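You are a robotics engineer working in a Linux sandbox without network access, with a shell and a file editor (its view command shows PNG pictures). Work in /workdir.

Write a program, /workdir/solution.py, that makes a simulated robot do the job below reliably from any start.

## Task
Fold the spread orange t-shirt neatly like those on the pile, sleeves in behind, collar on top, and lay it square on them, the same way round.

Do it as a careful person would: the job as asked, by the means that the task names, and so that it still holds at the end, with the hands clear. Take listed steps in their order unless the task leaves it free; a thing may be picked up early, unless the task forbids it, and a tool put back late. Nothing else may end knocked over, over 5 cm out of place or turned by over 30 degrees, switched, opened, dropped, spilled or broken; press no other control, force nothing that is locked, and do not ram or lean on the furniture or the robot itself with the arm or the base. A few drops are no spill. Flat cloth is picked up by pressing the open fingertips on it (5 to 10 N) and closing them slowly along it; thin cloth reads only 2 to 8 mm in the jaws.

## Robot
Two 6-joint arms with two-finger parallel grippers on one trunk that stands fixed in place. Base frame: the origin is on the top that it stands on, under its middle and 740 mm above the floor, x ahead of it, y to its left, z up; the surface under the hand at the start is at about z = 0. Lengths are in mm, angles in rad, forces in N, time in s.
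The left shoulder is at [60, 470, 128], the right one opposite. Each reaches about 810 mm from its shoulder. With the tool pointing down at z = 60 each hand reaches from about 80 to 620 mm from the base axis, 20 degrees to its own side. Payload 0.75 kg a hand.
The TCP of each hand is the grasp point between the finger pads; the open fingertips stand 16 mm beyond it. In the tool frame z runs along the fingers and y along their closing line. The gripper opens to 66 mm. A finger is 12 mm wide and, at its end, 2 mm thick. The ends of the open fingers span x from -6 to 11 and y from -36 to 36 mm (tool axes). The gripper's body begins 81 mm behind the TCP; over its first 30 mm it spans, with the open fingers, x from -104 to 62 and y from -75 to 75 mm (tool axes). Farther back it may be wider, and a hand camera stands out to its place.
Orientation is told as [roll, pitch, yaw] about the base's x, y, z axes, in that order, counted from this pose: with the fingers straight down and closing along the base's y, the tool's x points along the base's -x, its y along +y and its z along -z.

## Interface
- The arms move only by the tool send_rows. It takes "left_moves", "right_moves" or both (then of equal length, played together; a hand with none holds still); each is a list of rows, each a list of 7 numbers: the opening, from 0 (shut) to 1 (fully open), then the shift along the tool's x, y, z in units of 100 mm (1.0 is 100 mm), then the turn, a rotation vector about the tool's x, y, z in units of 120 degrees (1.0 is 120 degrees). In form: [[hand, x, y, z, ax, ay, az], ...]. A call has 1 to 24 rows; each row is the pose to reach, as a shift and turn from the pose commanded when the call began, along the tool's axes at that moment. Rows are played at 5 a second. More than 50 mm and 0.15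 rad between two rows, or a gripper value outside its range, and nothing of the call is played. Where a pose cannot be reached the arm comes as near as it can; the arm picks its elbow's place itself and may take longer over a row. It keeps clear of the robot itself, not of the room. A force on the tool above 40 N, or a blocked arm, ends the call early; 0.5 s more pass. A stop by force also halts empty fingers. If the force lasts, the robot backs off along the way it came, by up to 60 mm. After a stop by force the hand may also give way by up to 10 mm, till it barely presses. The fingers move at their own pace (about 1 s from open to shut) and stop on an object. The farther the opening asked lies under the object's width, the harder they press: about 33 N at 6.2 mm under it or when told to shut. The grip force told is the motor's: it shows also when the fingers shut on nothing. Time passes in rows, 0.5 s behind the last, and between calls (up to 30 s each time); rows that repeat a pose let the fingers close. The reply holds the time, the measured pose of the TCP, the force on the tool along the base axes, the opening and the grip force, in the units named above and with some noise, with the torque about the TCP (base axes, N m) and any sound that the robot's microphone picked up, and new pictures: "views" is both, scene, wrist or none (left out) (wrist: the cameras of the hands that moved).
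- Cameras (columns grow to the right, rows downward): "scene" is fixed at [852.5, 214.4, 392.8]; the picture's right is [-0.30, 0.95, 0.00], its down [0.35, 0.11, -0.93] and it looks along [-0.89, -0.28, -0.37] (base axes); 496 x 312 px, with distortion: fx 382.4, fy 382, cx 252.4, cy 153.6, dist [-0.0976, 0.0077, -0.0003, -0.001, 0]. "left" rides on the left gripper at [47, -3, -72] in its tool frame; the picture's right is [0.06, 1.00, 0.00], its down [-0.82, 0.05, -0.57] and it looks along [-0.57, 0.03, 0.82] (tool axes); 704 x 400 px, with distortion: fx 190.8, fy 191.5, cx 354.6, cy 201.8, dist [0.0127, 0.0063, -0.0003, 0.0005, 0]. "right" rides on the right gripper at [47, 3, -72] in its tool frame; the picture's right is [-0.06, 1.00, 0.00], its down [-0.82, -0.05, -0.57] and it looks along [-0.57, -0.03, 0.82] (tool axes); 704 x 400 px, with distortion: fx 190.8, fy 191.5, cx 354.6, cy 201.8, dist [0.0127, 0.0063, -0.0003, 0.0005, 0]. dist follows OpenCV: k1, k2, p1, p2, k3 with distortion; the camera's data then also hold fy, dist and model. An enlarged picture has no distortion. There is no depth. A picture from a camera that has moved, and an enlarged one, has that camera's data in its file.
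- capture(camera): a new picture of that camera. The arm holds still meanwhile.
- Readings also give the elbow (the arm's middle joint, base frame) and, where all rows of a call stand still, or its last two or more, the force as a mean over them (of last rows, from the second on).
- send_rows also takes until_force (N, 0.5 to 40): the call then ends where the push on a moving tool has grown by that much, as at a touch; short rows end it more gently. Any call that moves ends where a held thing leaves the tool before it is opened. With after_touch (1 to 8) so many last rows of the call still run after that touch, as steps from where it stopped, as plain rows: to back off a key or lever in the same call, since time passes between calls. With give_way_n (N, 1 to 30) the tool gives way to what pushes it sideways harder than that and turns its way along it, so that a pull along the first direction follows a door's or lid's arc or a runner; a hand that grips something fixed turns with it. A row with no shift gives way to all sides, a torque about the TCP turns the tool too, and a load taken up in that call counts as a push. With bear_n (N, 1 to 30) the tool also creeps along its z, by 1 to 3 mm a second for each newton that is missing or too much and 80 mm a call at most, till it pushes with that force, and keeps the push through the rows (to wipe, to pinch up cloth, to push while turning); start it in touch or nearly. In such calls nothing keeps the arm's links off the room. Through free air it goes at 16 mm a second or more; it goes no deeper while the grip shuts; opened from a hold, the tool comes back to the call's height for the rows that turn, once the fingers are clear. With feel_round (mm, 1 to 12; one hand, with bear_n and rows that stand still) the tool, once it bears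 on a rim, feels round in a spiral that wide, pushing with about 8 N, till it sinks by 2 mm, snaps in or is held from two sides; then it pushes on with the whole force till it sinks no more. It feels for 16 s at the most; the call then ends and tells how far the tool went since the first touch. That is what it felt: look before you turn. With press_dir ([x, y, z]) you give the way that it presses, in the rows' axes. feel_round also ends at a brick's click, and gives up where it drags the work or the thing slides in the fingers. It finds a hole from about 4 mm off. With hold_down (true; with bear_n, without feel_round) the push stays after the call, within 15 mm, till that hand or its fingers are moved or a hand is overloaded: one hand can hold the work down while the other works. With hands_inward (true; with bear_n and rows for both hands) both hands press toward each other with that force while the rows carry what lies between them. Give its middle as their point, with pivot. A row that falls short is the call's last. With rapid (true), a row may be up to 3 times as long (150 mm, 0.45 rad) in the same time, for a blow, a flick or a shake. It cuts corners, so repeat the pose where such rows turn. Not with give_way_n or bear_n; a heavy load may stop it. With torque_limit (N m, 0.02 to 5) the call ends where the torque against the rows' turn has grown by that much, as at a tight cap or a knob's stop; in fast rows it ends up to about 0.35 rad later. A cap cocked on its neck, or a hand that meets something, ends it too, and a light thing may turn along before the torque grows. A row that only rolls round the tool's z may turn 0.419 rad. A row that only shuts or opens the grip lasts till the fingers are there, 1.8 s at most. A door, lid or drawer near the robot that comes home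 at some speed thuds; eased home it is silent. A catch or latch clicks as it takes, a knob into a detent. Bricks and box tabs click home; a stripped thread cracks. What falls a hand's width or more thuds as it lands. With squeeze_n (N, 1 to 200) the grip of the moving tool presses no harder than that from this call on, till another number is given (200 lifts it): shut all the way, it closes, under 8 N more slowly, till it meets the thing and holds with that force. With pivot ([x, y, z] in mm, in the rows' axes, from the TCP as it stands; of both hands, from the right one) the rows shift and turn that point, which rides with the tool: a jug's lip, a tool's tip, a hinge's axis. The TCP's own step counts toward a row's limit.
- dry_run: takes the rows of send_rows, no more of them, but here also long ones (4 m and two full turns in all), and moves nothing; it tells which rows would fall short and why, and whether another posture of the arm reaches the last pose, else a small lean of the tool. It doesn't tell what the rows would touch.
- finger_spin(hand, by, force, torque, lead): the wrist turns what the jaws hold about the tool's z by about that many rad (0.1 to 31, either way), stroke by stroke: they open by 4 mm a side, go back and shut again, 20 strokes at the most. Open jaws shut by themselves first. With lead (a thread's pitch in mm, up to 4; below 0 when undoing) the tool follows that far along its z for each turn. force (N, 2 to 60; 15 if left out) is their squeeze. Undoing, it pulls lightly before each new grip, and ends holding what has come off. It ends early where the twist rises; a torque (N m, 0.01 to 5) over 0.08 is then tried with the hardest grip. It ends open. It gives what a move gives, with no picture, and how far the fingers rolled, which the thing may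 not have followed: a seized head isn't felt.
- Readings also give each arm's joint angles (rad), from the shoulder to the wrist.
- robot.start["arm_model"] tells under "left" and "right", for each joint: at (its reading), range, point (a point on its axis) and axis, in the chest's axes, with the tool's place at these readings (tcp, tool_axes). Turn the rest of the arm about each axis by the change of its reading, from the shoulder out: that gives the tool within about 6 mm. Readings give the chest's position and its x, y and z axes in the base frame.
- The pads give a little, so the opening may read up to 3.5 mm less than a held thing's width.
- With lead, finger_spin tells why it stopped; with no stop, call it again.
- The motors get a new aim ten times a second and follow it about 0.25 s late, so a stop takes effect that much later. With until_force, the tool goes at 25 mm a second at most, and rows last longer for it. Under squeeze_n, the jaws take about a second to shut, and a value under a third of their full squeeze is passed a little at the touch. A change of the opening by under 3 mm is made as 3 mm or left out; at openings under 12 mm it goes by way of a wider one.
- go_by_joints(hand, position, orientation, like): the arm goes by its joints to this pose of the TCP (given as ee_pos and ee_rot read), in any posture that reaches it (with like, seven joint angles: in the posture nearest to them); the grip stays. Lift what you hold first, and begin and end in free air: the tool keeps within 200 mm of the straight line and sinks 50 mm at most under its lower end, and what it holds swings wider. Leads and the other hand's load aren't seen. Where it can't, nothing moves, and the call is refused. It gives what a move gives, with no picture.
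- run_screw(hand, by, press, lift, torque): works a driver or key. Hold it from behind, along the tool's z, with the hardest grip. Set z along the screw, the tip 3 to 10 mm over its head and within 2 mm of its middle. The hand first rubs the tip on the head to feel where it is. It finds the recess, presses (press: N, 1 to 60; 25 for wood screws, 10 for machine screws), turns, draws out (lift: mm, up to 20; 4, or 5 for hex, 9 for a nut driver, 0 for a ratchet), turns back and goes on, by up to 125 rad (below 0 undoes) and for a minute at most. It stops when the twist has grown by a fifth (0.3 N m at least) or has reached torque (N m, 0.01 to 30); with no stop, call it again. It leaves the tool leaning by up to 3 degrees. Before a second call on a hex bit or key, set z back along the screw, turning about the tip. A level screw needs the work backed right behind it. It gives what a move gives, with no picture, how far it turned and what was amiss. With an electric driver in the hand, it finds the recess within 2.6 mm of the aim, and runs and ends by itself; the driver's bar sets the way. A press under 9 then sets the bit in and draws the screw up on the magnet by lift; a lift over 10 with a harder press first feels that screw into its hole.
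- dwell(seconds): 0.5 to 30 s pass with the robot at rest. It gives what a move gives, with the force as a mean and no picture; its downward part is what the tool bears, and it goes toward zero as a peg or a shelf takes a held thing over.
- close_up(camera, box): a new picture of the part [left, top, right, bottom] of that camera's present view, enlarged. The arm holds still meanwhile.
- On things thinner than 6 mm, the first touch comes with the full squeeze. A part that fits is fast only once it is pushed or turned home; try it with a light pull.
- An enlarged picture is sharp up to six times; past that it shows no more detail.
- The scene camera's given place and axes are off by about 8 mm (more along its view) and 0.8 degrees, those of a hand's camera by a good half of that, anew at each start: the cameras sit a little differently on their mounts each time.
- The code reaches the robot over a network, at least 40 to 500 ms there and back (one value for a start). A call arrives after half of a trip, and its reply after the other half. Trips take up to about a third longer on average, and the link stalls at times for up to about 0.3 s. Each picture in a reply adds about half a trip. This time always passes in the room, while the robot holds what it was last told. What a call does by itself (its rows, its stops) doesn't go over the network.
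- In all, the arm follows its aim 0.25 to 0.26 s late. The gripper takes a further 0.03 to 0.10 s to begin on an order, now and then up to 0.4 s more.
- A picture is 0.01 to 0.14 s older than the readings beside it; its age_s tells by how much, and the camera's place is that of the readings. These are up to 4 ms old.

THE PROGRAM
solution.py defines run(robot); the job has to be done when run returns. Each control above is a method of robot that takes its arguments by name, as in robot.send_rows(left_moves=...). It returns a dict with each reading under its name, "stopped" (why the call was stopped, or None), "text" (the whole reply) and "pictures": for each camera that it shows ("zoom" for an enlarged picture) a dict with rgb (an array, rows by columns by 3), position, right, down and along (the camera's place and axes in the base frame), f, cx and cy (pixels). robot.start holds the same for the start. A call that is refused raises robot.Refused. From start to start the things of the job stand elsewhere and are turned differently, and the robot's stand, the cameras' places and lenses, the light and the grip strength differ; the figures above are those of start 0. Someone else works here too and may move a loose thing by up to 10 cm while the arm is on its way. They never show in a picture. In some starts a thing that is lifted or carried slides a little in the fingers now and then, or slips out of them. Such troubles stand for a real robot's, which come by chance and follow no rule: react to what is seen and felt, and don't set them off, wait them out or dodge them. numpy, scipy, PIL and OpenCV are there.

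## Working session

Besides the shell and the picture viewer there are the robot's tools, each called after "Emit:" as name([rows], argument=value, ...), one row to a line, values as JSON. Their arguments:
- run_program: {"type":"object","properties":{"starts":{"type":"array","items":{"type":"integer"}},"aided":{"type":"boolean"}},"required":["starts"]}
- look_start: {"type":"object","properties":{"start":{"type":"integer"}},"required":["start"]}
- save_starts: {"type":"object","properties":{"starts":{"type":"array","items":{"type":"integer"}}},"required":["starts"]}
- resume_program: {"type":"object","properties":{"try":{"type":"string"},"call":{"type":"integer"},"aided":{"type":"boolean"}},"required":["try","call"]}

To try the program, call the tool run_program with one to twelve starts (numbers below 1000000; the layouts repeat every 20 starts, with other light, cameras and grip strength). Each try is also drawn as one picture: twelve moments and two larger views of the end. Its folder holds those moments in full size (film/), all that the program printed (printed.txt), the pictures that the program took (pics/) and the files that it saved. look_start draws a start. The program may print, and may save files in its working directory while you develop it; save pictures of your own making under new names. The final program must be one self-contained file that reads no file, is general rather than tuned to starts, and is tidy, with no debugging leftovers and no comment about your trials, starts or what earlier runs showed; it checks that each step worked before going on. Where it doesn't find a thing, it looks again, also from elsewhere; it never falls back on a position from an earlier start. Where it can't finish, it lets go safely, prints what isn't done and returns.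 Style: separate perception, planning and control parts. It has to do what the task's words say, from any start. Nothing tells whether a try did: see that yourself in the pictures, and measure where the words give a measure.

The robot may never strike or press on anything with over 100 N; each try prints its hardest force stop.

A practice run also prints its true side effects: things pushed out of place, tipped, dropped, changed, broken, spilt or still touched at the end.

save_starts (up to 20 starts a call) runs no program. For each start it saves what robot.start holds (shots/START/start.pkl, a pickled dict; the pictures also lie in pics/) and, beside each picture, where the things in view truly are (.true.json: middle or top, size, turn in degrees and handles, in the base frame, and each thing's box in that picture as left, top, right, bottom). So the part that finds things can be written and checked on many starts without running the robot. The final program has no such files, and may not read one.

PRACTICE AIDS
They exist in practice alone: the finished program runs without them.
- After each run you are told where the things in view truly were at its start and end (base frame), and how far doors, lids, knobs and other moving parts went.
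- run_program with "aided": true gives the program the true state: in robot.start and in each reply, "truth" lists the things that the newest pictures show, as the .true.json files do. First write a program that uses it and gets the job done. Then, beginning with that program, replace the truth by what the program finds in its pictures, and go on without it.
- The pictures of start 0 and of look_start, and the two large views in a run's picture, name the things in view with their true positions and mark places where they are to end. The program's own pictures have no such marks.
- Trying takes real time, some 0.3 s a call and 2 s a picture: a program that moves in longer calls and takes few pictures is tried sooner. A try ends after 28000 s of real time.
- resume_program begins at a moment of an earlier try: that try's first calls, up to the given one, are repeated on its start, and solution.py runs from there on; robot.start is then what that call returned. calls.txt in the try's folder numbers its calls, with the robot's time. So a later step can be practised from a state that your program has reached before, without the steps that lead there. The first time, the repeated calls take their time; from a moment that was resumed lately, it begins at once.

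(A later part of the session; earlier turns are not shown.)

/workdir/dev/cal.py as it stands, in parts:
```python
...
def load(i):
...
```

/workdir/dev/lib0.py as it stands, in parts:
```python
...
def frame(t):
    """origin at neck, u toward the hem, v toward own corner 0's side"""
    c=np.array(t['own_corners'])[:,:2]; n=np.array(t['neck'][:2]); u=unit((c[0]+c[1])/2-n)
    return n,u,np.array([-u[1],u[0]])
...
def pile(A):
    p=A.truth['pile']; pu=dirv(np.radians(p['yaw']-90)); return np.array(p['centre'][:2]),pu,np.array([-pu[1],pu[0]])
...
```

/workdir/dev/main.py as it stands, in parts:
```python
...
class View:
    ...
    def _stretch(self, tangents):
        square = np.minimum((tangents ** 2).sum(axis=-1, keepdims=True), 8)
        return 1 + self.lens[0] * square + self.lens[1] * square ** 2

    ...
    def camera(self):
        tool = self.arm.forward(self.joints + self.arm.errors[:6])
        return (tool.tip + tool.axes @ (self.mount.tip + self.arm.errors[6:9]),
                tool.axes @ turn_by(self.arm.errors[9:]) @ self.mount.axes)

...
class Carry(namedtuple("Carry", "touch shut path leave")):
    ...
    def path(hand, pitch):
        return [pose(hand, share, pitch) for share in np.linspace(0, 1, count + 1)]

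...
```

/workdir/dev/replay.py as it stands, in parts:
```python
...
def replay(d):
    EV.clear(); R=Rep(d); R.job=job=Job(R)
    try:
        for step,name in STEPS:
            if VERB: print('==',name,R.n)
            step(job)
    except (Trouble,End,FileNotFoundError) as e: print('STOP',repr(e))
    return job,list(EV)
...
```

```bash
cd /workdir/dev; cat > over.py <<'EOF'
import sys; sys.path.insert(0,'/workdir/dev')
import replay as R, numpy as np, cv2
R.VERB=False
def rect(v,z,c,S=2.0,H=150):
    place,axes=v.camera()
    g=np.arange(-H,H,1/S); X,Y=np.meshgrid(c[0]+g,c[1]+g,indexing='ij')
    s=(np.dstack([X,Y,np.full_like(X,z)])-place)@axes
    t=s[...,:2]/s[...,2:]
    p=(t*v._stretch(t)*v.focus+v.centre).astype(np.float32)
    return cv2.remap(np.ascontiguousarray(v.rgb[...,:3]),p,None,cv2.INTER_CUBIC)
d=sys.argv[1]
job,ev=R.replay(d)
ms=[e for e in ev if e[0]=='measure']
pl=[e for e in ms if e[2] is job.pile][-1]; en=ms[-1]
c=job.pile.centre; rows=[]
for e,z in ((pl,float(sys.argv[2])),(en,float(sys.argv[3]))):
    r=[]
    for v in e[1][0][-2:]:
        print(v.name,np.round(v.camera()[0]))
        im=rect(v,z,c).copy()
        for k in range(-140,141,20):
            q=int((k+150)*2); o=im.copy()
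            cv2.line(o,(q,0),(q,600),(0,0,255),1); cv2.line(o,(0,q),(600,q),(0,0,255),1); im=cv2.addWeighted(o,.3,im,.7,0)
            if k%40==0:
                cv2.putText(im,str(k),(q-12,12),0,.4,(255,0,255),1); cv2.putText(im,str(k),(0,q+4),0,.4,(255,0,255),1)
        cv2.putText(im,f'{v.name} z={z}',(40,590),0,.6,(255,0,0),2); r.append(im)
    rows.append(np.hstack(r))
cv2.imwrite('/tmp/over.png',np.vstack(rows)[...,::-1])
EOF
python3 over.py 088_start438704 40 62
```

```text
082_right [ 314. -294.  457.]
084_right [ 396. -282.  415.]
116_right [ 311. -291.  457.]
117_right [ 391. -278.  415.]
```

View /tmp/over.png

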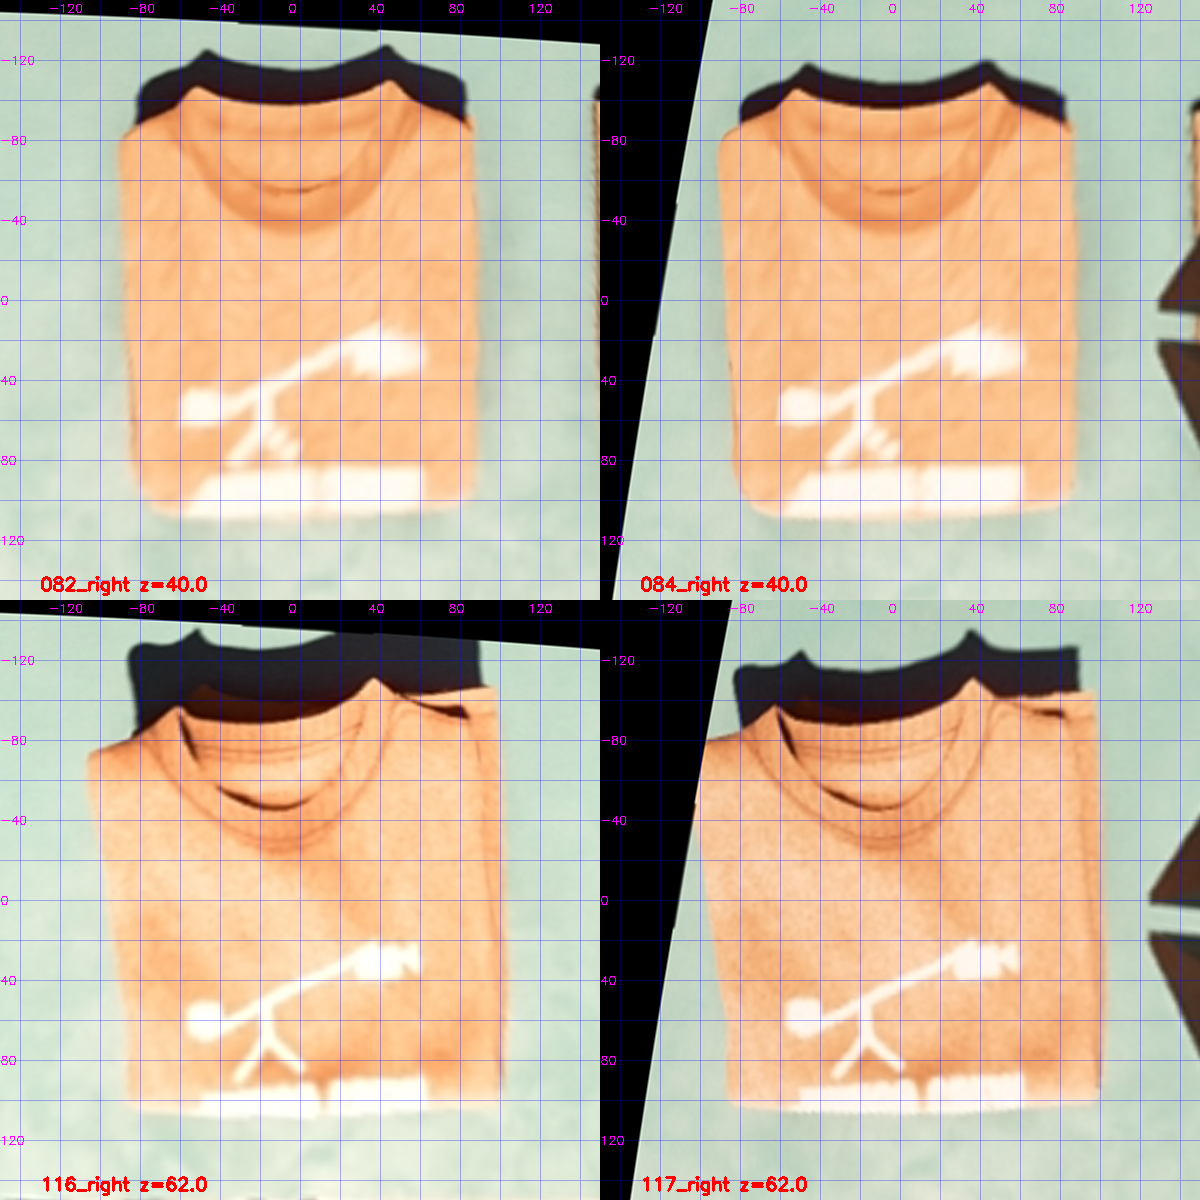

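```bash
cd /workdir; sed -n 486,725p solution.py; cat dev/skew.py
```

```text
# ======================================================================== planning

# Where the shirt has to lie for both hands to reach its sides, and then its two ends.
ACROSS_AT, ACROSS = np.array([320.0, 60.0]), -np.pi / 2
LENGTHWISE_AT, LENGTHWISE = np.array([328.0, 4.0]), np.pi

HOVER = 70.0         # height from which the fingers come down
PILE_GAP = 62.0      # room for a finger between the packet and the pile
ROUNDING = 10.0      # how far a pile's top stands above its rounded outline
OVERLAP = 0.0        # how far past the hem the collar is carried, as it springs back
DRAW_SLACK = 24.0    # how far a pinched side gives before the packet follows
DRAW_SKEW = 10.0     # how far drawing shifts the packet's upper half on the lower
BALANCE = 11.0       # how far the packet's weight lies from its middle toward the fold
PRESSED = 8.0        # the packet's thickness under a light touch

# A pinch: its opening, its force on the table, the least gap that shows it has the cloth,
# and the opening that lets go.
Pinch = namedtuple("Pinch", "opening force least_gap release")
SIDE_PINCH = Pinch(43, 5, 0.9, 32)
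SHOULDER_PINCH = Pinch(54, 8, 1.5, 32)
PACKET_PINCH = Pinch(55, 8, 4.6, 26)

# A fold: its pinch, the tools' least pitch, their lean at its start and end, the height of the arc
# against its half width, the height at its end, the dip after that, and how far the hands pull apart.
Fold = namedtuple("Fold", "pinch pitch leans arch height dip spread")
SIDE_FOLD = Fold(SIDE_PINCH, 0.0, (0.0, 0.95), 0.7, 22, 0, 0)
HALF_FOLD = Fold(SHOULDER_PINCH, 0.5, (-0.1, 0.7), 0.6, 28, 6, 3)

# A slide: the fingers' opening and force, how near its goal the cloth has to get, and choices of
# where to press, best first, in shares of its length and width. Far apart, hands raise no rucks.
Slide = namedtuple("Slide", "opening force within within_angle contacts")
SPREAD_SLIDE = Slide(66, 3, 32, 0.16, [{"left": (0.12, 0.21), "right": (share, -0.39)}
                                       for share in (0.7, 0.66, 0.62, 0.55, 0.45, 0.3)])
STRIP_SLIDE = Slide(53, 4, 20, 0.08, [{"left": (0.22, -0.27), "right": (share, 0.27)} for share in (0.78, 0.68)])
PACKET_SLIDES = {hand: Slide(66, 6, 20, 0.12, [{hand: (0.48, 0.0)}]) for hand in SIDE}


class Carry(namedtuple("Carry", "touch shut path leave")):
    """One hand's poses: coming down open, having shut, carrying the cloth, and leaving it."""

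    def poses(self):
        return [self.touch.shifted(HOVER * UP), self.touch.shifted(-15 * UP), *self.path, *self.leave]


def least_tilt(arm, plan, start=0.0):
    """The smallest tilt with which the arm reaches every pose that plan(tilt) lists."""
    for tilt in np.arange(start, 0.95, 0.05):
        if all(arm.reaches(pose) for pose in plan(tilt)):
            return tilt
    raise OutOfReach("the cloth is out of the arms' reach")


def view_pose(arm, target, yaw, distance, pitch, lean=(0.0, 0.0)):
    """A pose from which the hand camera sees a point of the table above its fingers."""
    outward = (target - arm.shoulder[:2]) / np.linalg.norm(target - arm.shoulder[:2])

    def plan(tilt):
        axes = tool_axes(yaw, pitch, lean + tilt * outward)
        return [Pose(at_height(target) + axes @ [0.14 * distance - 47, 0, 88 - distance], axes)]
    return plan(least_tilt(arm, plan))[0]


def overview(arms, target, turn=0.0):
    """Poses from which both hands look at a place from opposite sides."""
    return {hand: view_pose(arms[hand], target + [0, 70 * side], (turn - 1.5) * side, 430, 0.3)
            for hand, side in SIDE.items()}


def survey_poses(arms, centre):
    """Views of the spread shirt from postures that differ in every joint."""
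    stations = [((-120, 160), 0.9, 260, 0.1, 0.0), ((0, 150), 0.0, 400, 0.1, 0.0),
                ((-60, 110), 1.5, 330, 0.3, 0.45), ((170, 140), 2.1, 260, 0.1, 0.0),
                ((-80, 120), 1.5, 280, 0.35, -0.45), ((0, 50), 1.5, 430, 0.3, 0.0)]
    return [{hand: view_pose(arms[hand], centre + [x, y * side], -yaw * side, distance, pitch, (lean, 0))
             for hand, side in SIDE.items()} for (x, y), yaw, distance, pitch, lean in stations]


def pile_poses(arms, hand, target):
    """Two views of the pile by the hand that reaches it, the other hand out of the way."""
    rest = {other: Pose(np.array([300.0, 250.0 * side, 200.0]), tool_axes(-side))
            for other, side in SIDE.items() if other != hand}
    side = SIDE[hand]
    return [{hand: view_pose(arms[hand], target + [15, 0], 0.0, 480, 0.15), **rest},
            {hand: view_pose(arms[hand], target - [0, 10 * side], -1.5 * side, 420, -0.15, (0.1, 0))}]


def across_place(shirt, pile):
    """Where to lay the shirt across the table so that its hem keeps off the pile."""
    clear = pile.centre[1] + (pile.shape.width + shirt.shape.length) / 2 + 25
    return ACROSS_AT + [0, np.clip(clear - ACROSS_AT[1], 0, 90)]


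def plan_slide(arms, garment, slide, centre, angle):
    """Fingertip paths for the first choice of contacts in reach, and the frame they lead to."""
    turn = np.clip(wrap(angle - garment.frame.angle), -1.8, 1.8)
    for shares in slide.contacts:
        contacts = {hand: garment.shape.size * share for hand, share in shares.items()}
        with suppress(OutOfReach):
            return (slide_paths(arms, garment, contacts, centre - garment.centre, turn),
                    Frame.placing(garment.shape.middle, centre, garment.frame.angle + turn))
    raise OutOfReach("the shirt lies out of the arms' reach")


def slide_paths(arms, garment, contacts, shift, turn):
    """The fingertips keep the cloth taut between them, and go a little too far as they trail."""
    between = np.mean(list(contacts.values()), axis=0)
    shift = shift * (1 + 10 / (np.linalg.norm(shift) + 10))

    def pose(hand, share, pitch):
        frame = Frame.placing(garment.shape.middle, garment.centre + share * shift,
                              garment.frame.angle + share * turn)
        taut = contacts[hand] + 0.03 * min(1, 6 * share) * (contacts[hand] - between)
        return Pose(at_height(frame.world(taut)), tool_axes((share - 0.5) * turn - SIDE[hand] * np.pi / 4, pitch))

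    count = max(4, *(pose(hand, 0, 0).rows_to(pose(hand, 1, 0), 26) for hand in contacts))

    def path(hand, pitch):
        return [pose(hand, share, pitch) for share in np.linspace(0, 1, count + 1)]

    def swept(hand, pitch):
        return [step.shifted(z * UP) for step in path(hand, pitch) for z in (-15, HOVER)]

    # The hands press along one direction in their tool axes, so their pitches are kept alike.
    most = max(least_tilt(arms[hand], lambda p: swept(hand, p)) for hand in contacts)
    return {hand: path(hand, most - least_tilt(arms[hand], lambda less: swept(hand, most - less)))
            for hand in contacts}


def plan_fold(arms, grips, out, fold):
    """Turn a flap over against the direction `out`. grips: hand -> (point held, its travel)."""
    def carry(hand, first_pitch, last_pitch):
        point, travel = grips[hand]
        apart = np.array([-out[1], out[0]]) * np.sign(out[0]) * SIDE[hand]
        # Much pitch would stretch the wrist at the top of the arc; less lean also avoids the trunk.
        middle_pitch = min((first_pitch + last_pitch) / 2, 0.55)
        leans = fold.leans[0], fold.leans[1] - max(0, last_pitch - 0.6)

        def pose(share):
            xy = point - out * travel * (1 - np.cos(np.pi * share)) / 2 + apart * fold.spread * min(1, 4 * share)
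            z = fold.arch * travel / 2 * np.sin(np.pi * share) + fold.height * share
            pitch = np.interp(share, [0, 0.55, 1], [first_pitch, middle_pitch, last_pitch])
            lean = np.interp(share, [0, 0.85], leans)
            return Pose(at_height(xy, z), tool_axes(heading(-apart), pitch, out * lean))

        # The opened fingers stroke on, which lays the flap's end flat.
        stroke = [pose(1).shifted(at_height(-30 * out, -fold.dip) * share) for share in (0.25, 0.5, 0.75, 1, 1)]
        return Carry(pose(0).shifted(at_height(out * fold.pinch.opening / 2)), pose(0),
                     [pose(share) for share in np.linspace(0, 1, 16)[1:]],
                     stroke + [stroke[-1].shifted(up * UP) for up in (25, 60)])

    first = max(least_tilt(arms[hand], lambda p: carry(hand, p, p).poses()[:3], fold.pitch) for hand in grips)
    last = max(least_tilt(arms[hand], lambda p: carry(hand, first, p).poses()[8:], fold.pitch) for hand in grips)
    return {hand: carry(hand, first, last) for hand in grips}


def side_grips(shirt, side, width):
    """Grips on what still lies open of a side: the sleeve's end and the hem's corner."""
    upper = shirt.contour[shirt.contour[:, 0] < shirt.shape.middle[0]]
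    sleeve_u, sleeve_v = upper[np.argmax(side * upper[:, 1])] * [1, side]
    hem_u = shirt.shape.top + shirt.shape.length - 35
    held = {"left": (sleeve_u + 8, sleeve_v - 48, 11), "right": (hem_u, shirt.side_at(hem_u, side) - 33, 1)}
    return {hand: (shirt.frame.world((u, side * v)), 2 * (v - ease) - width)
            for hand, (u, v, ease) in held.items() if 2 * (v - ease) - width > 20}


def plan_side_fold(arms, shirt, side, width):
    grips = side_grips(shirt, side, width)
    return plan_fold(arms, grips, side * shirt.frame.v, SIDE_FOLD) if grips else {}


def plan_half_fold(arms, strip, pile):
    """Both hands take the shoulders by their edge and lay them over the hem."""
    depth = 48
    u = strip.shape.top + depth
    travel = strip.shape.length + OVERLAP - 2 * depth
    grips = {hand: (strip.frame.world((u, -side * (strip.side_at(u + 20, -side) - 22))), travel)
             for hand, side in SIDE.items()}
    return plan_fold(arms, grips, -strip.frame.u - open_side(pile) * DRAW_SKEW / travel, HALF_FOLD)


def open_side(pile):
    """The direction from the pile to its long side that faces the middle of the table."""
    return pile.frame.v * np.sign(pile.frame.v @ (LENGTHWISE_AT - pile.centre))


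def alongside(packet, pile):
    """Where the packet lies ready to be drawn onto the pile."""
    return pile.centre + open_side(pile) * ((pile.shape.width + packet.shape.width) / 2 + PILE_GAP)


def plan_draw(arms, hand, packet, pile, pinch):
    """Pinch the packet's side, draw it over the pile with the far side trailing, and lay it down.

    It is lifted so high that its corners clear the pile, yet not so steeply that it opens.
    """
    back, reach = open_side(pile), pinch.opening / 2
    inset = packet.shape.width / 2 + 21 - pinch.opening
    start = packet.centre + BALANCE * packet.frame.u - inset * packet.frame.v * np.sign(packet.frame.v @ back)
    end = pile.centre + BALANCE * pile.frame.u - (inset + DRAW_SLACK) * back
    way = (start - end) @ back
    top = pile.shape.height + ROUNDING
    ground = top if (packet.centre - pile.centre) @ back < pile.shape.width + PILE_GAP / 3 else 0.0
    high, low = top + min(78, 20 + 0.4 * way), top + 16
    lifted, over = start - min(35, way / 3) * back, end + min(55, way / 3) * back
    yaw, askew = heading(back) + SIDE[hand] * np.pi / 2, wrap(packet.frame.angle - pile.frame.angle)

    def carry(pitch):
        def pose(xy, z, lean, turn=0.0):
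            return Pose(at_height(xy, z), tool_axes(yaw + turn, pitch, lean * back))

        # Leant, the outer finger comes down lower than the inner one and gets under all layers.
        touch = pose(start - back * reach * np.cos(0.3), ground + reach * np.sin(0.3) - 4, 0.3, askew)
        stages = [pose(start, ground, 0.45, askew), pose(start, (ground + high) / 2, 0.3, askew / 2),
                  pose(lifted, high, 0.15), pose(over, high, 0.15),
                  pose((over + end) / 2, (high + low) / 2, 0.3), pose(end, low, 0.7)]
        path = [a.toward(b, (k + 1) / count)
                for a, b, count in zip(stages, stages[1:], (3, 3, 8, 5, 5)) for k in range(count)]
        # Cloth can stay hooked on a leaning fingertip, so the hand turns upright before it rises.
        leave = [pose(end - away * back, low + up, lean) for away, up, lean in
                 ((10, 4, 0.6), (16, 10, 0.4), (16, 16, 0.2), (12, 24, 0), (12, 45, 0), (12, 70, 0), (12, 95, 0))]
        return Carry(touch, stages[0], path, leave)

    return {hand: carry(least_tilt(arms[hand], lambda p: carry(p).poses()))}


def plan_pats(arms, hand, pile):
    """Poses of the open fingertips that press the humps out of a packet lying on the pile."""
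    yaw = heading(open_side(pile)) + SIDE[hand] * np.pi / 2
    places = [pile.centre + u * pile.shape.length * pile.frame.u + v * pile.shape.width * open_side(pile)
              for v in (-0.27, 0.25) for u in (-0.27, 0.05, 0.32)]

    def plan(pitch):
        return [Pose(at_height(xy, pile.shape.height + ROUNDING + PRESSED), tool_axes(yaw, pitch)) for xy in places]
    return plan(least_tilt(arms[hand], plan))


# ========================================================================= control

class Hands:
    """Moves the fingertips to true poses, allowing for the arms' errors and friction."""
import sys,glob,pickle,numpy as np
for d in sorted(glob.glob('/workdir/runs/'+sys.argv[1]+'*'),key=lambda d:int(d.split('start')[1])):
    o=[d.split('start')[1].rjust(4)]
    for step,t,st,tr in pickle.load(open(d+'/dump.pkl','rb')):
        if step in('survey','find_pile','turn_across','fold_near_side','fold_far_side','turn_lengthwise'): continue
        s=tr['shirt']; c=np.array(s['centre'])[:2]; n=np.array(s['neck'])[:2]-c; h=np.array(s['own_corners'])[:2,:2]-c; C=np.array(s['corners'])[:,:2]-c
        q=lambda a,b:C[np.argmax(C@[a,b])]
        r=q(1,1)-q(1,-1); a=np.arctan2(-r[0],r[1]); I=lambda v:' '.join(str(int(round(x))) for x in np.ravel(v))
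        o.append(f"neck {I(n)} hem {I(h[:,0].mean())} y {I(h[:,1])} near {I([q(-1,-1)[1],q(-1,1)[1]])} far {I([q(1,-1)[1],q(1,1)[1]])} a{np.degrees(a):.0f} z{s['top_z']:.0f}".ljust(63))
    print('|'.join(o))
```

```bash
cd /workdir/dev; mkdir -p /tmp/rect; cat > over2.py <<'EOF'
"""true-scale top views (pile before, packet beside it, stack after), in the pile's axes"""
import sys; sys.path.insert(0,'/workdir/dev')
import replay as R, numpy as np, cv2, pickle
R.VERB=False
def rect(v,z,c,a,S=2.0,H=140):
    place,axes=v.camera()
    g=np.arange(-H,H,1/S); U,V=np.meshgrid(g,g,indexing='ij')
    X=c[0]+U*np.cos(a)-V*np.sin(a); Y=c[1]+U*np.sin(a)+V*np.cos(a)
    s=(np.dstack([X,Y,np.full_like(X,z)])-place)@axes
    t=s[...,:2]/s[...,2:]
    p=(t*v._stretch(t)*v.focus+v.centre).astype(np.float32)
    return cv2.remap(np.ascontiguousarray(v.rgb[...,:3]),p,None,cv2.INTER_CUBIC), cv2.remap(v.kind,p,None,cv2.INTER_LINEAR)
for d in sys.argv[1:]:
    job,ev=R.replay(d)
    ms=[e for e in ev if e[0]=='measure']
    pl=[e for e in ms if e[2] is job.pile][-1]; en=ms[-1]
    pks=[e for e in ms if e[2].shape.is_packet and e[2].shape.height<24]
    c,a=job.pile.centre,job.pile.frame.angle
    out=dict(pile=rect(pl[1][0][-2],36,c,a),end=rect(en[1][0][-2],55,c,a),
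             first=rect(pks[0][1][0][-2],14,pks[0][2].centre,pks[0][2].frame.angle),
             packet=rect(pks[-1][1][0][-2],14,pks[-1][2].centre,pks[-1][2].frame.angle))
    pickle.dump(out,open(f'/tmp/rect/{d}.pkl','wb'))
EOF
ls ../runs | grep -E '^08[78]_' | OMP_NUM_THREADS=1 xargs -P 2 -n 1 python3 over2.py
cat > over3.py <<'EOF'
import sys,glob,pickle,cv2,numpy as np
key=sys.argv[2]; ims=[]
for f in sorted(glob.glob(f'/tmp/rect/{sys.argv[1]}_*.pkl')):
    o=pickle.load(open(f,'rb')); im=o[key][0].copy()
    for v in (-90,90): cv2.line(im,((v+140)*2,0),((v+140)*2,560),(0,0,255),1)
    for u in (-108,108): cv2.line(im,(0,(u+140)*2),(560,(u+140)*2),(0,0,255),1)
    cv2.putText(im,f.split('start')[1][:-4],(200,545),0,.9,(255,0,0),2); ims.append(cv2.resize(im,(450,450),interpolation=cv2.INTER_AREA))
while len(ims)%4: ims.append(ims[0]*0)
cv2.imwrite(sys.argv[3],np.vstack([np.hstack(ims[i:i+4]) for i in range(0,len(ims),4)])[...,::-1])
EOF
python3 over3.py 087 end /tmp/a.png; python3 over3.py 088 end /tmp/b.png;  python3 over3.py 088 packet /tmp/c.png
```

```text
(no output)
```

View /tmp/a.png

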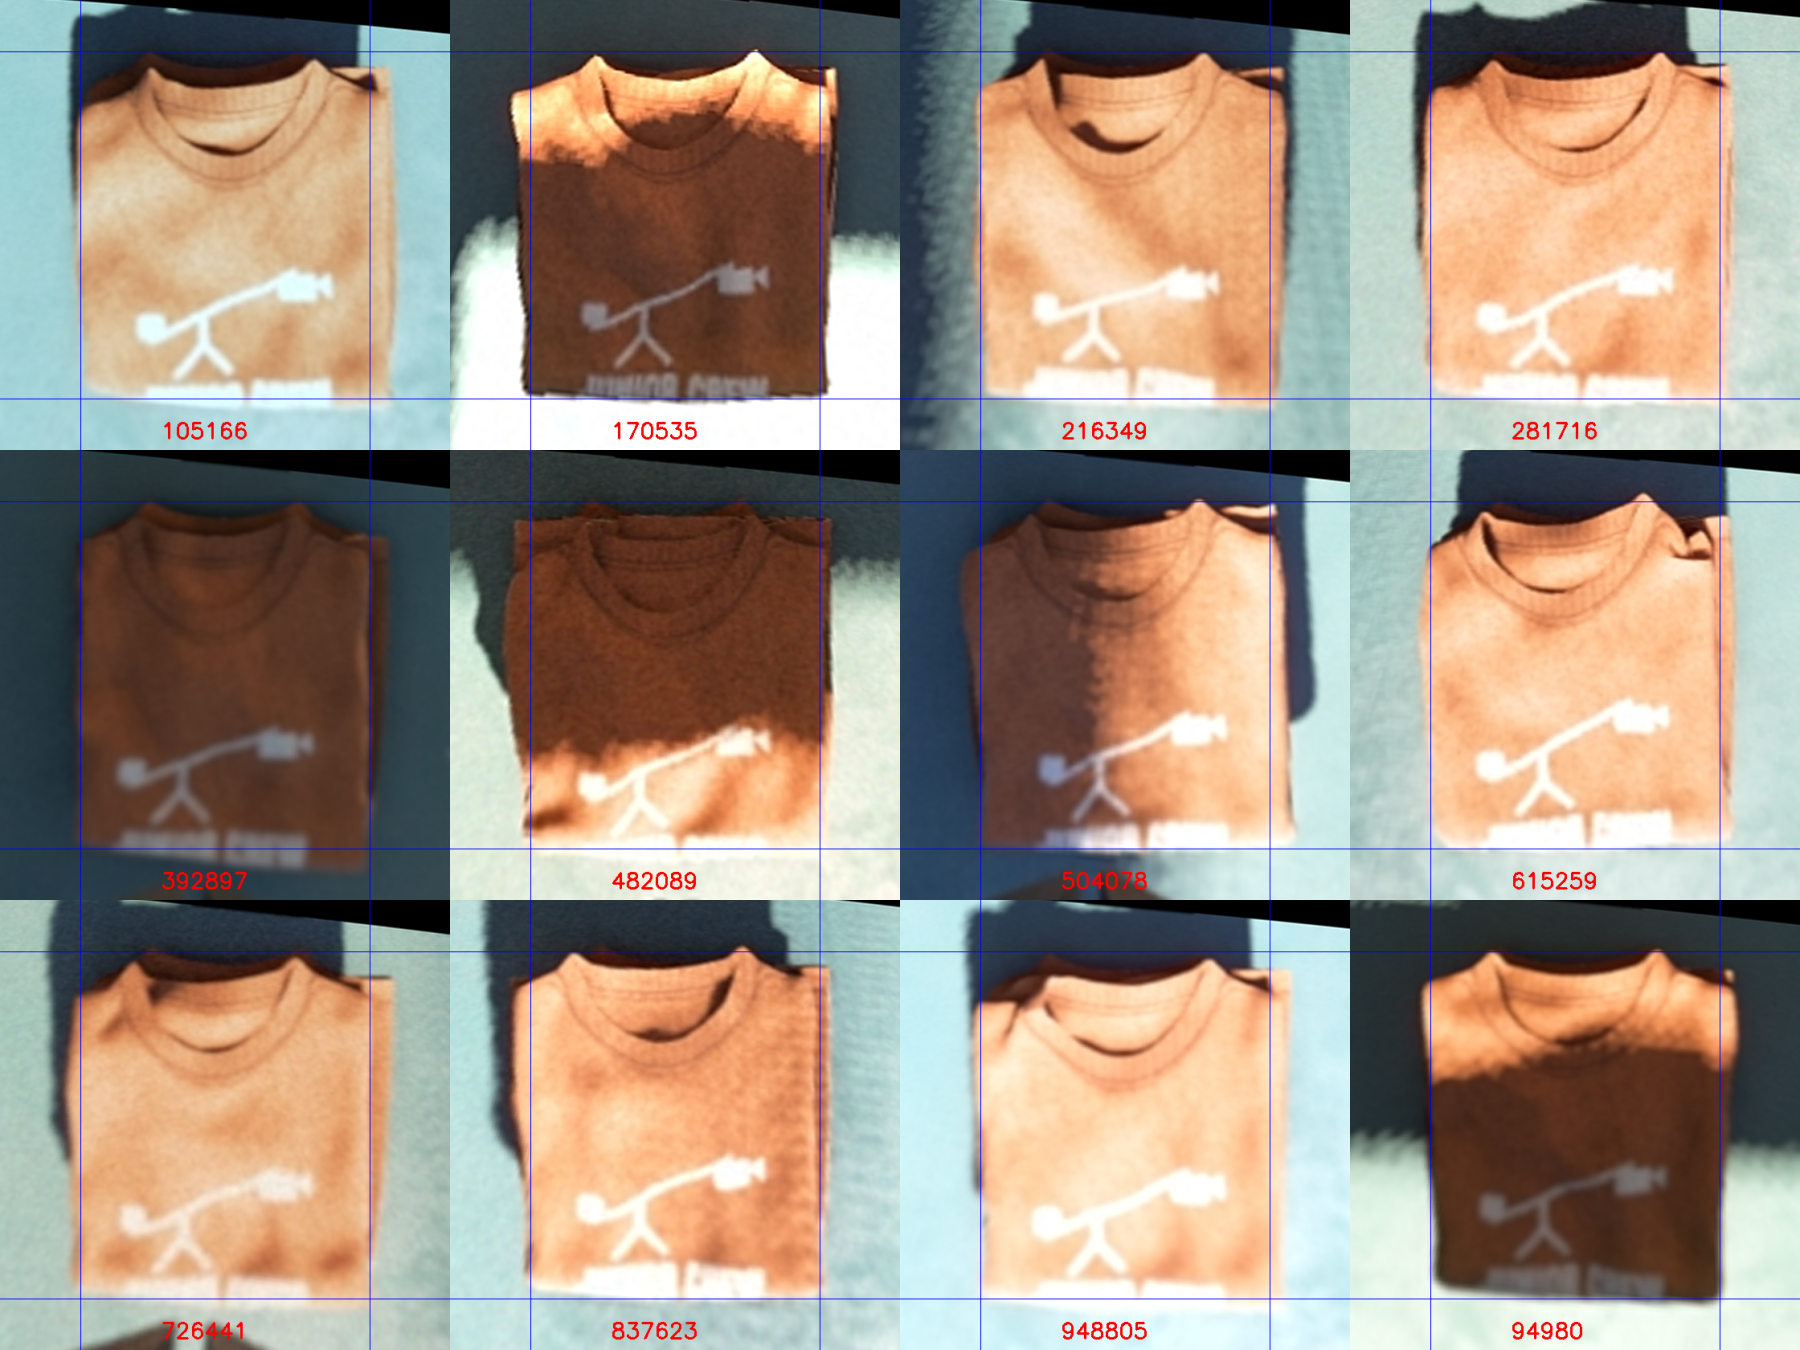

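View /tmp/b.png

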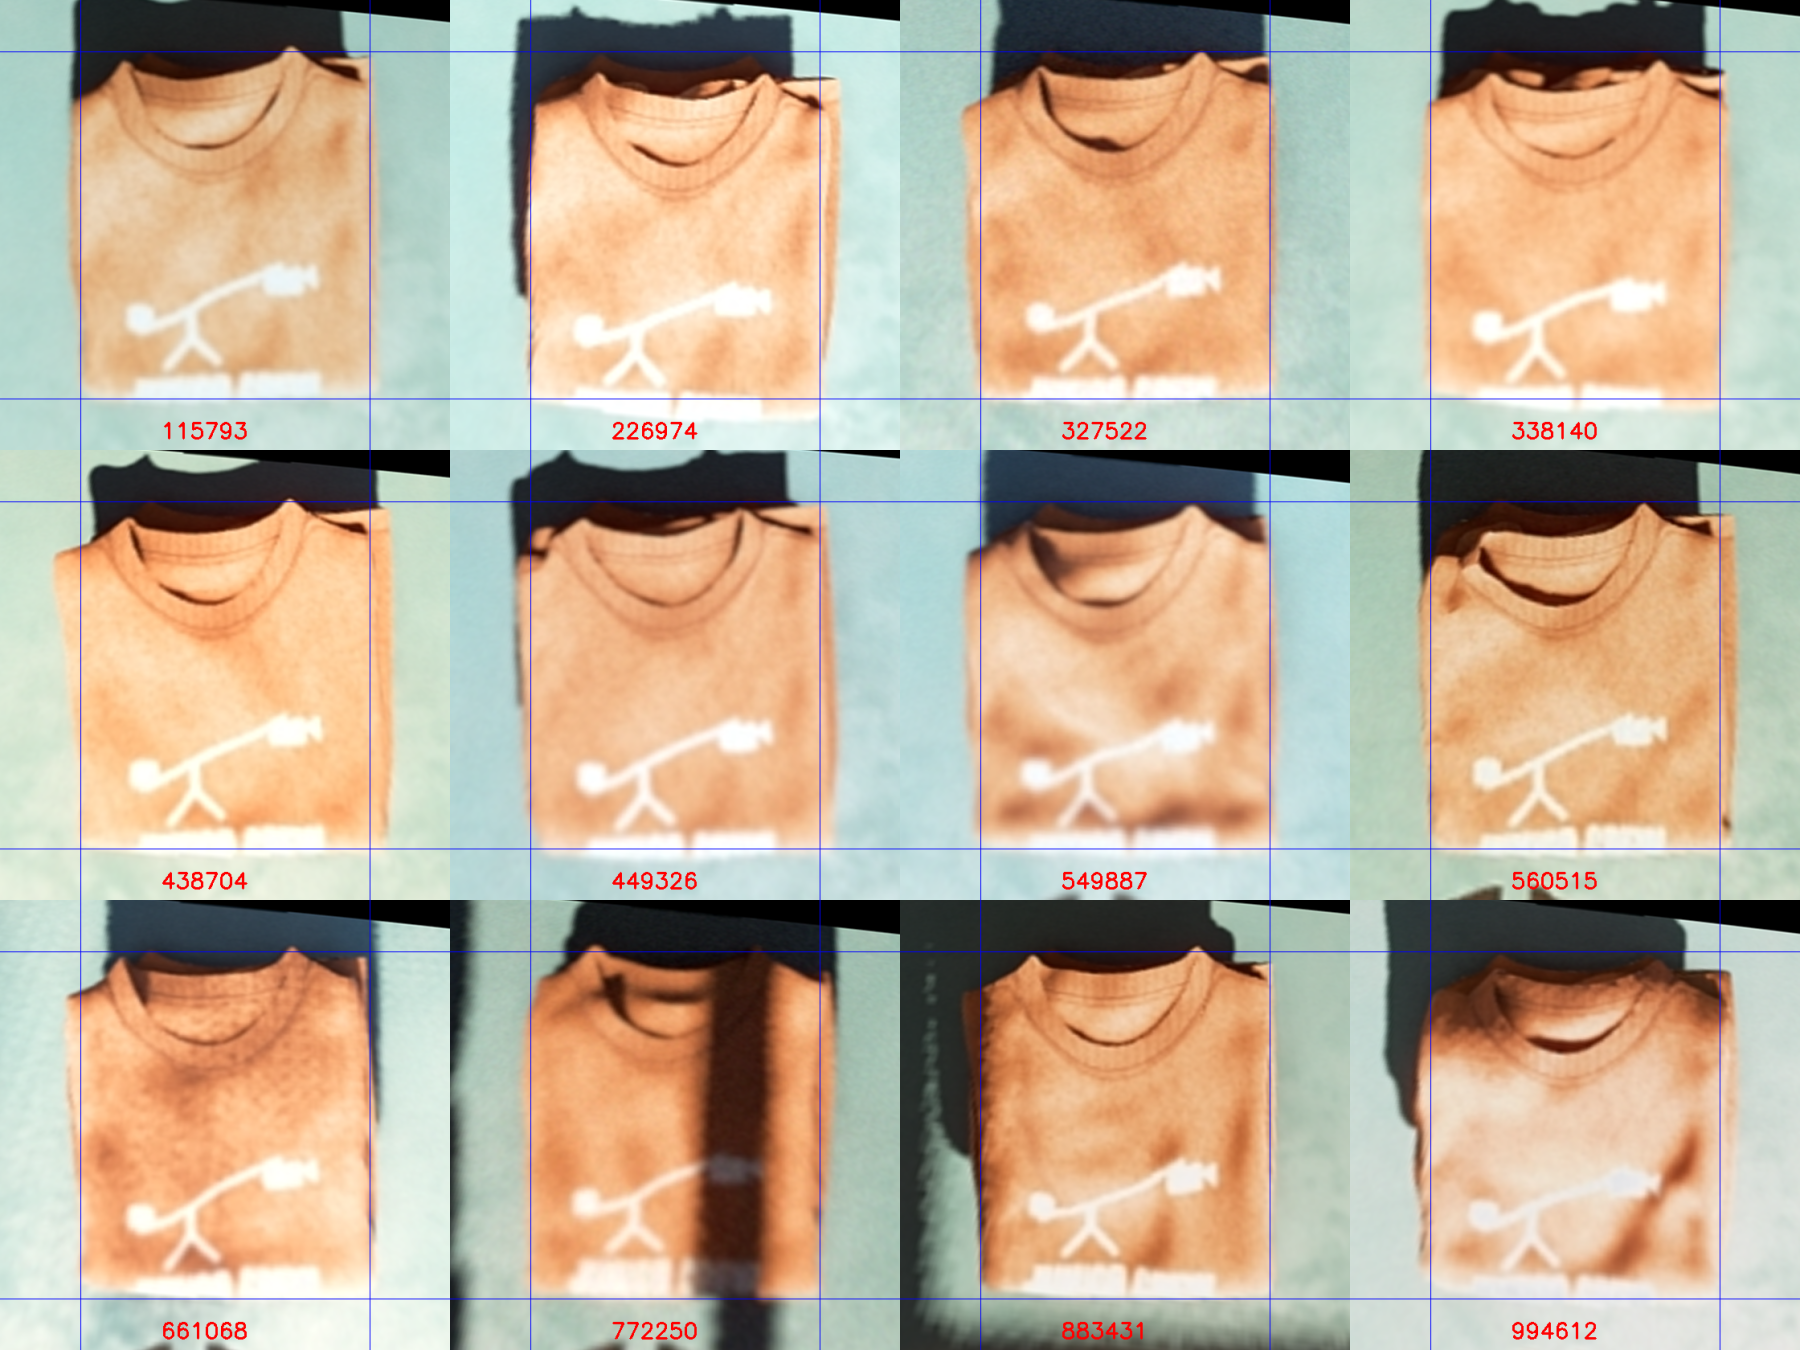

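View /tmp/c.png

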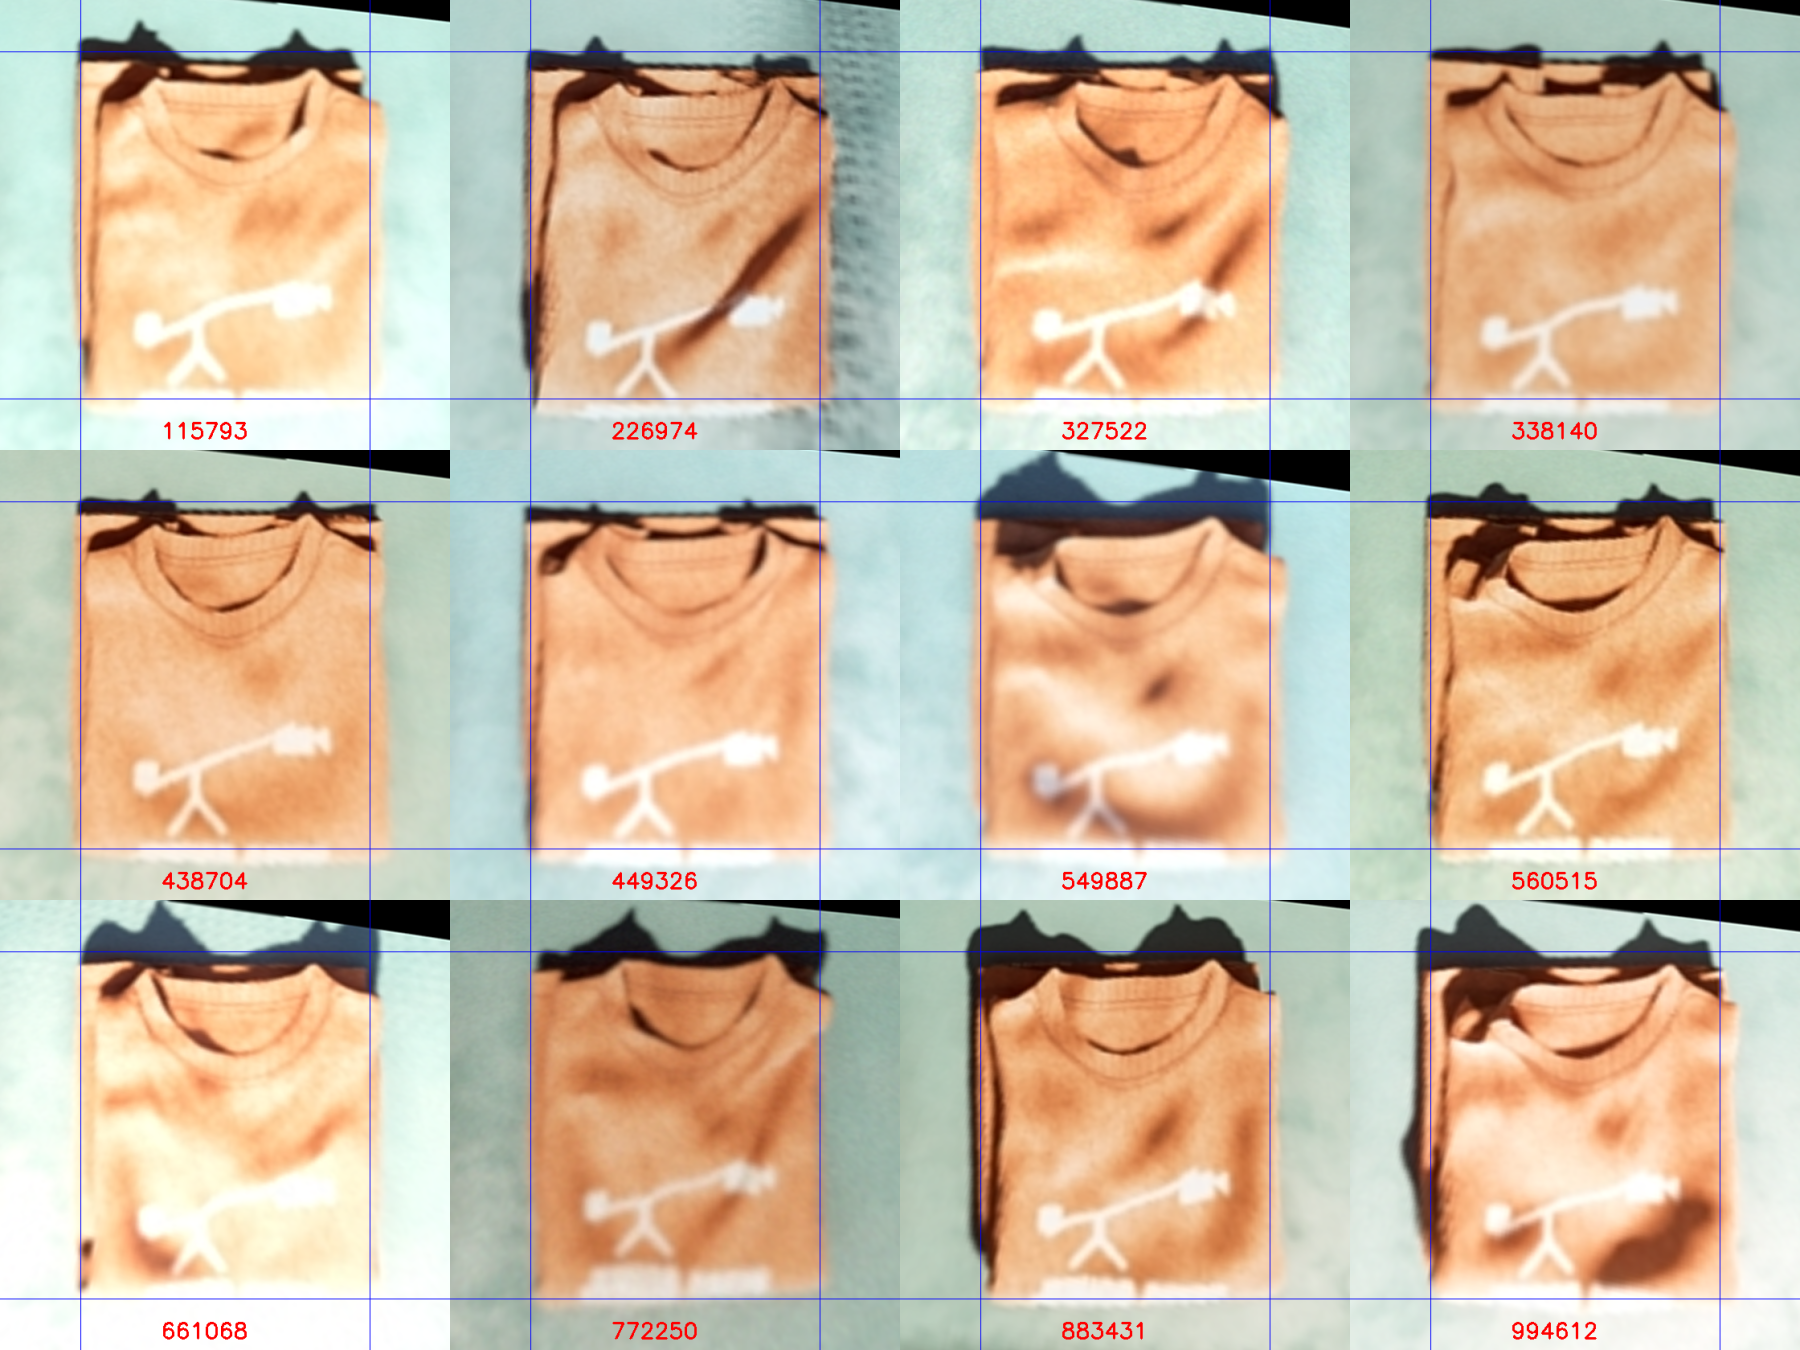

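```bash
cd /workdir/dev; cat > over4.py <<'EOF'
import sys,glob,pickle,cv2,numpy as np
def ext(kind):
    m=(kind>0.45).astype(np.uint8)
    m=cv2.morphologyEx(m,cv2.MORPH_CLOSE,np.ones((9,9),np.uint8)); m=cv2.morphologyEx(m,cv2.MORPH_OPEN,np.ones((7,7),np.uint8))
    n,l,s,_=cv2.connectedComponentsWithStats(m); k=1+s[1:,4].argmax(); x,y,w,h,_=s[k]
    return np.array([y,y+h,x,x+w])/2-140
T=[]
for r in sys.argv[1:]:
  for f in sorted(glob.glob(f'/tmp/rect/{r}_*.pkl')):
    o=pickle.load(open(f,'rb')); p,e,k=(ext(o[n][1]) for n in('pile','end','packet'))
    sz=lambda a:np.array([a[1]-a[0],a[3]-a[2]])
    T.append(np.r_[sz(e)-sz(p),e-p])
    print(f.split('/')[-1][:-4].ljust(16),'pile',sz(p),'packet',sz(k),'end',sz(e),'size diff',sz(e)-sz(p),'edges',e-p)
T=np.array(T); np.set_printoptions(precision=1,suppress=True); print('mean',T.mean(0),'\nsd',T.std(0),'\nmin',T.min(0),'\nmax',T.max(0))
EOF
python3 over4.py 087 088
```

```text
087_start105166  pile [208. 180.] packet [205.  194.5] end [212. 198.] size diff [ 4. 18.] edges [ 2.   6.  -2.5 15.5]
087_start170535  pile [202.5 183. ] packet [212.  201.5] end [208.  204.5] size diff [ 5.5 21.5] edges [ -4.    1.5 -11.   10.5]
087_start216349  pile [213.5 183. ] packet [213. 197.] end [219.5 196. ] size diff [ 6. 13.] edges [ 1.   7.  -3.5  9.5]
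087_start281716  pile [205.5 182.5] packet [216.  199.5] end [205.  196.5] size diff [-0.5 14. ] edges [ 0.  -0.5 -5.5  8.5]
087_start392897  pile [210. 182.] packet [212.  190.5] end [218.  191.5] size diff [8.  9.5] edges [-0.5  7.5 -1.   8.5]
087_start482089  pile [212.  184.5] packet [215.5 200. ] end [220. 207.] size diff [ 8.  22.5] edges [ -1.    7.  -14.5   8. ]
087_start504078  pile [214. 182.] packet [215. 204.] end [213. 205.] size diff [-1. 23.] edges [ -1.   -2.  -10.5  12.5]
087_start615259  pile [212.  182.5] packet [212.5 194. ] end [214.5 198. ] size diff [ 2.5 15.5] edges [-3.5 -1.  -6.5  9. ]
087_start726441  pile [213. 185.] packet [218.5 193. ] end [219. 206.] size diff [ 6. 21.] edges [ 2.5  8.5 -8.  13. ]
087_start837623  pile [209.5 185. ] packet [216.5 193.5] end [215. 201.] size diff [ 5.5 16. ] edges [ -1.    4.5 -11.    5. ]
087_start948805  pile [210.5 181. ] packet [215. 195.] end [215.  197.5] size diff [ 4.5 16.5] edges [ 2.5  7.  -4.  12.5]
087_start94980   pile [214.  181.5] packet [217.5 195.5] end [215.5 201.5] size diff [ 1.5 20. ] edges [ 0.5  2.  -7.5 12.5]
088_start115793  pile [204. 180.] packet [217.5 194.5] end [212. 192.] size diff [ 8. 12.] edges [-4.  4. -8.  4.]
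088_start226974  pile [204. 183.] packet [212.5 191. ] end [212. 200.] size diff [ 8. 17.] edges [ 2.  10.  -4.5 12.5]
088_start327522  pile [213.5 181. ] packet [213.  199.5] end [214.  196.5] size diff [ 0.5 15.5] edges [  0.5   1.  -12.5   3. ]
088_start338140  pile [214.  181.5] packet [221.5 195. ] end [215.  193.5] size diff [ 1. 12.] edges [ 1.5  2.5 -5.5  6.5]
088_start438704  pile [214.5 183.5] packet [221.5 202.5] end [220.5 215. ] size diff [ 6.  31.5] edges [ -0.5   5.5 -17.   14.5]
088_start449326  pile [206.  182.5] packet [215.5 194.5] end [210. 201.] size diff [ 4.  18.5] edges [ 2.   6.  -7.5 11. ]
088_start549887  pile [212. 181.] packet [213.5 197. ] end [213.5 195. ] size diff [ 1.5 14. ] edges [ 1.5  3.  -9.   5. ]
088_start560515  pile [212.5 182. ] packet [217. 194.] end [215.5 200.5] size diff [ 3.  18.5] edges [ 0.5  3.5 -8.  10.5]
088_start661068  pile [212. 182.] packet [213.  194.5] end [212.  196.5] size diff [ 0.  14.5] edges [-2.  -2.  -9.5  5. ]
088_start772250  pile [217.  182.5] packet [212.5 189.5] end [221.  196.5] size diff [ 4. 14.] edges [-2.5  1.5 -5.   9. ]
088_start883431  pile [200.5 186.5] packet [212.5 195.5] end [207.5 196. ] size diff [7.  9.5] edges [-1.5  5.5 -8.   1.5]
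088_start994612  pile [209. 185.] packet [213. 205.] end [208. 206.] size diff [-1. 21.] edges [  0.5  -0.5 -10.   11. ]
mean [ 3.8 17.  -0.2  3.6 -7.9  9.1] 
sd [3.  4.8 1.9 3.4 3.7 3.7] 
min [ -1.    9.5  -4.   -2.  -17.    1.5] 
max [ 8.  31.5  2.5 10.  -1.  15.5]
```

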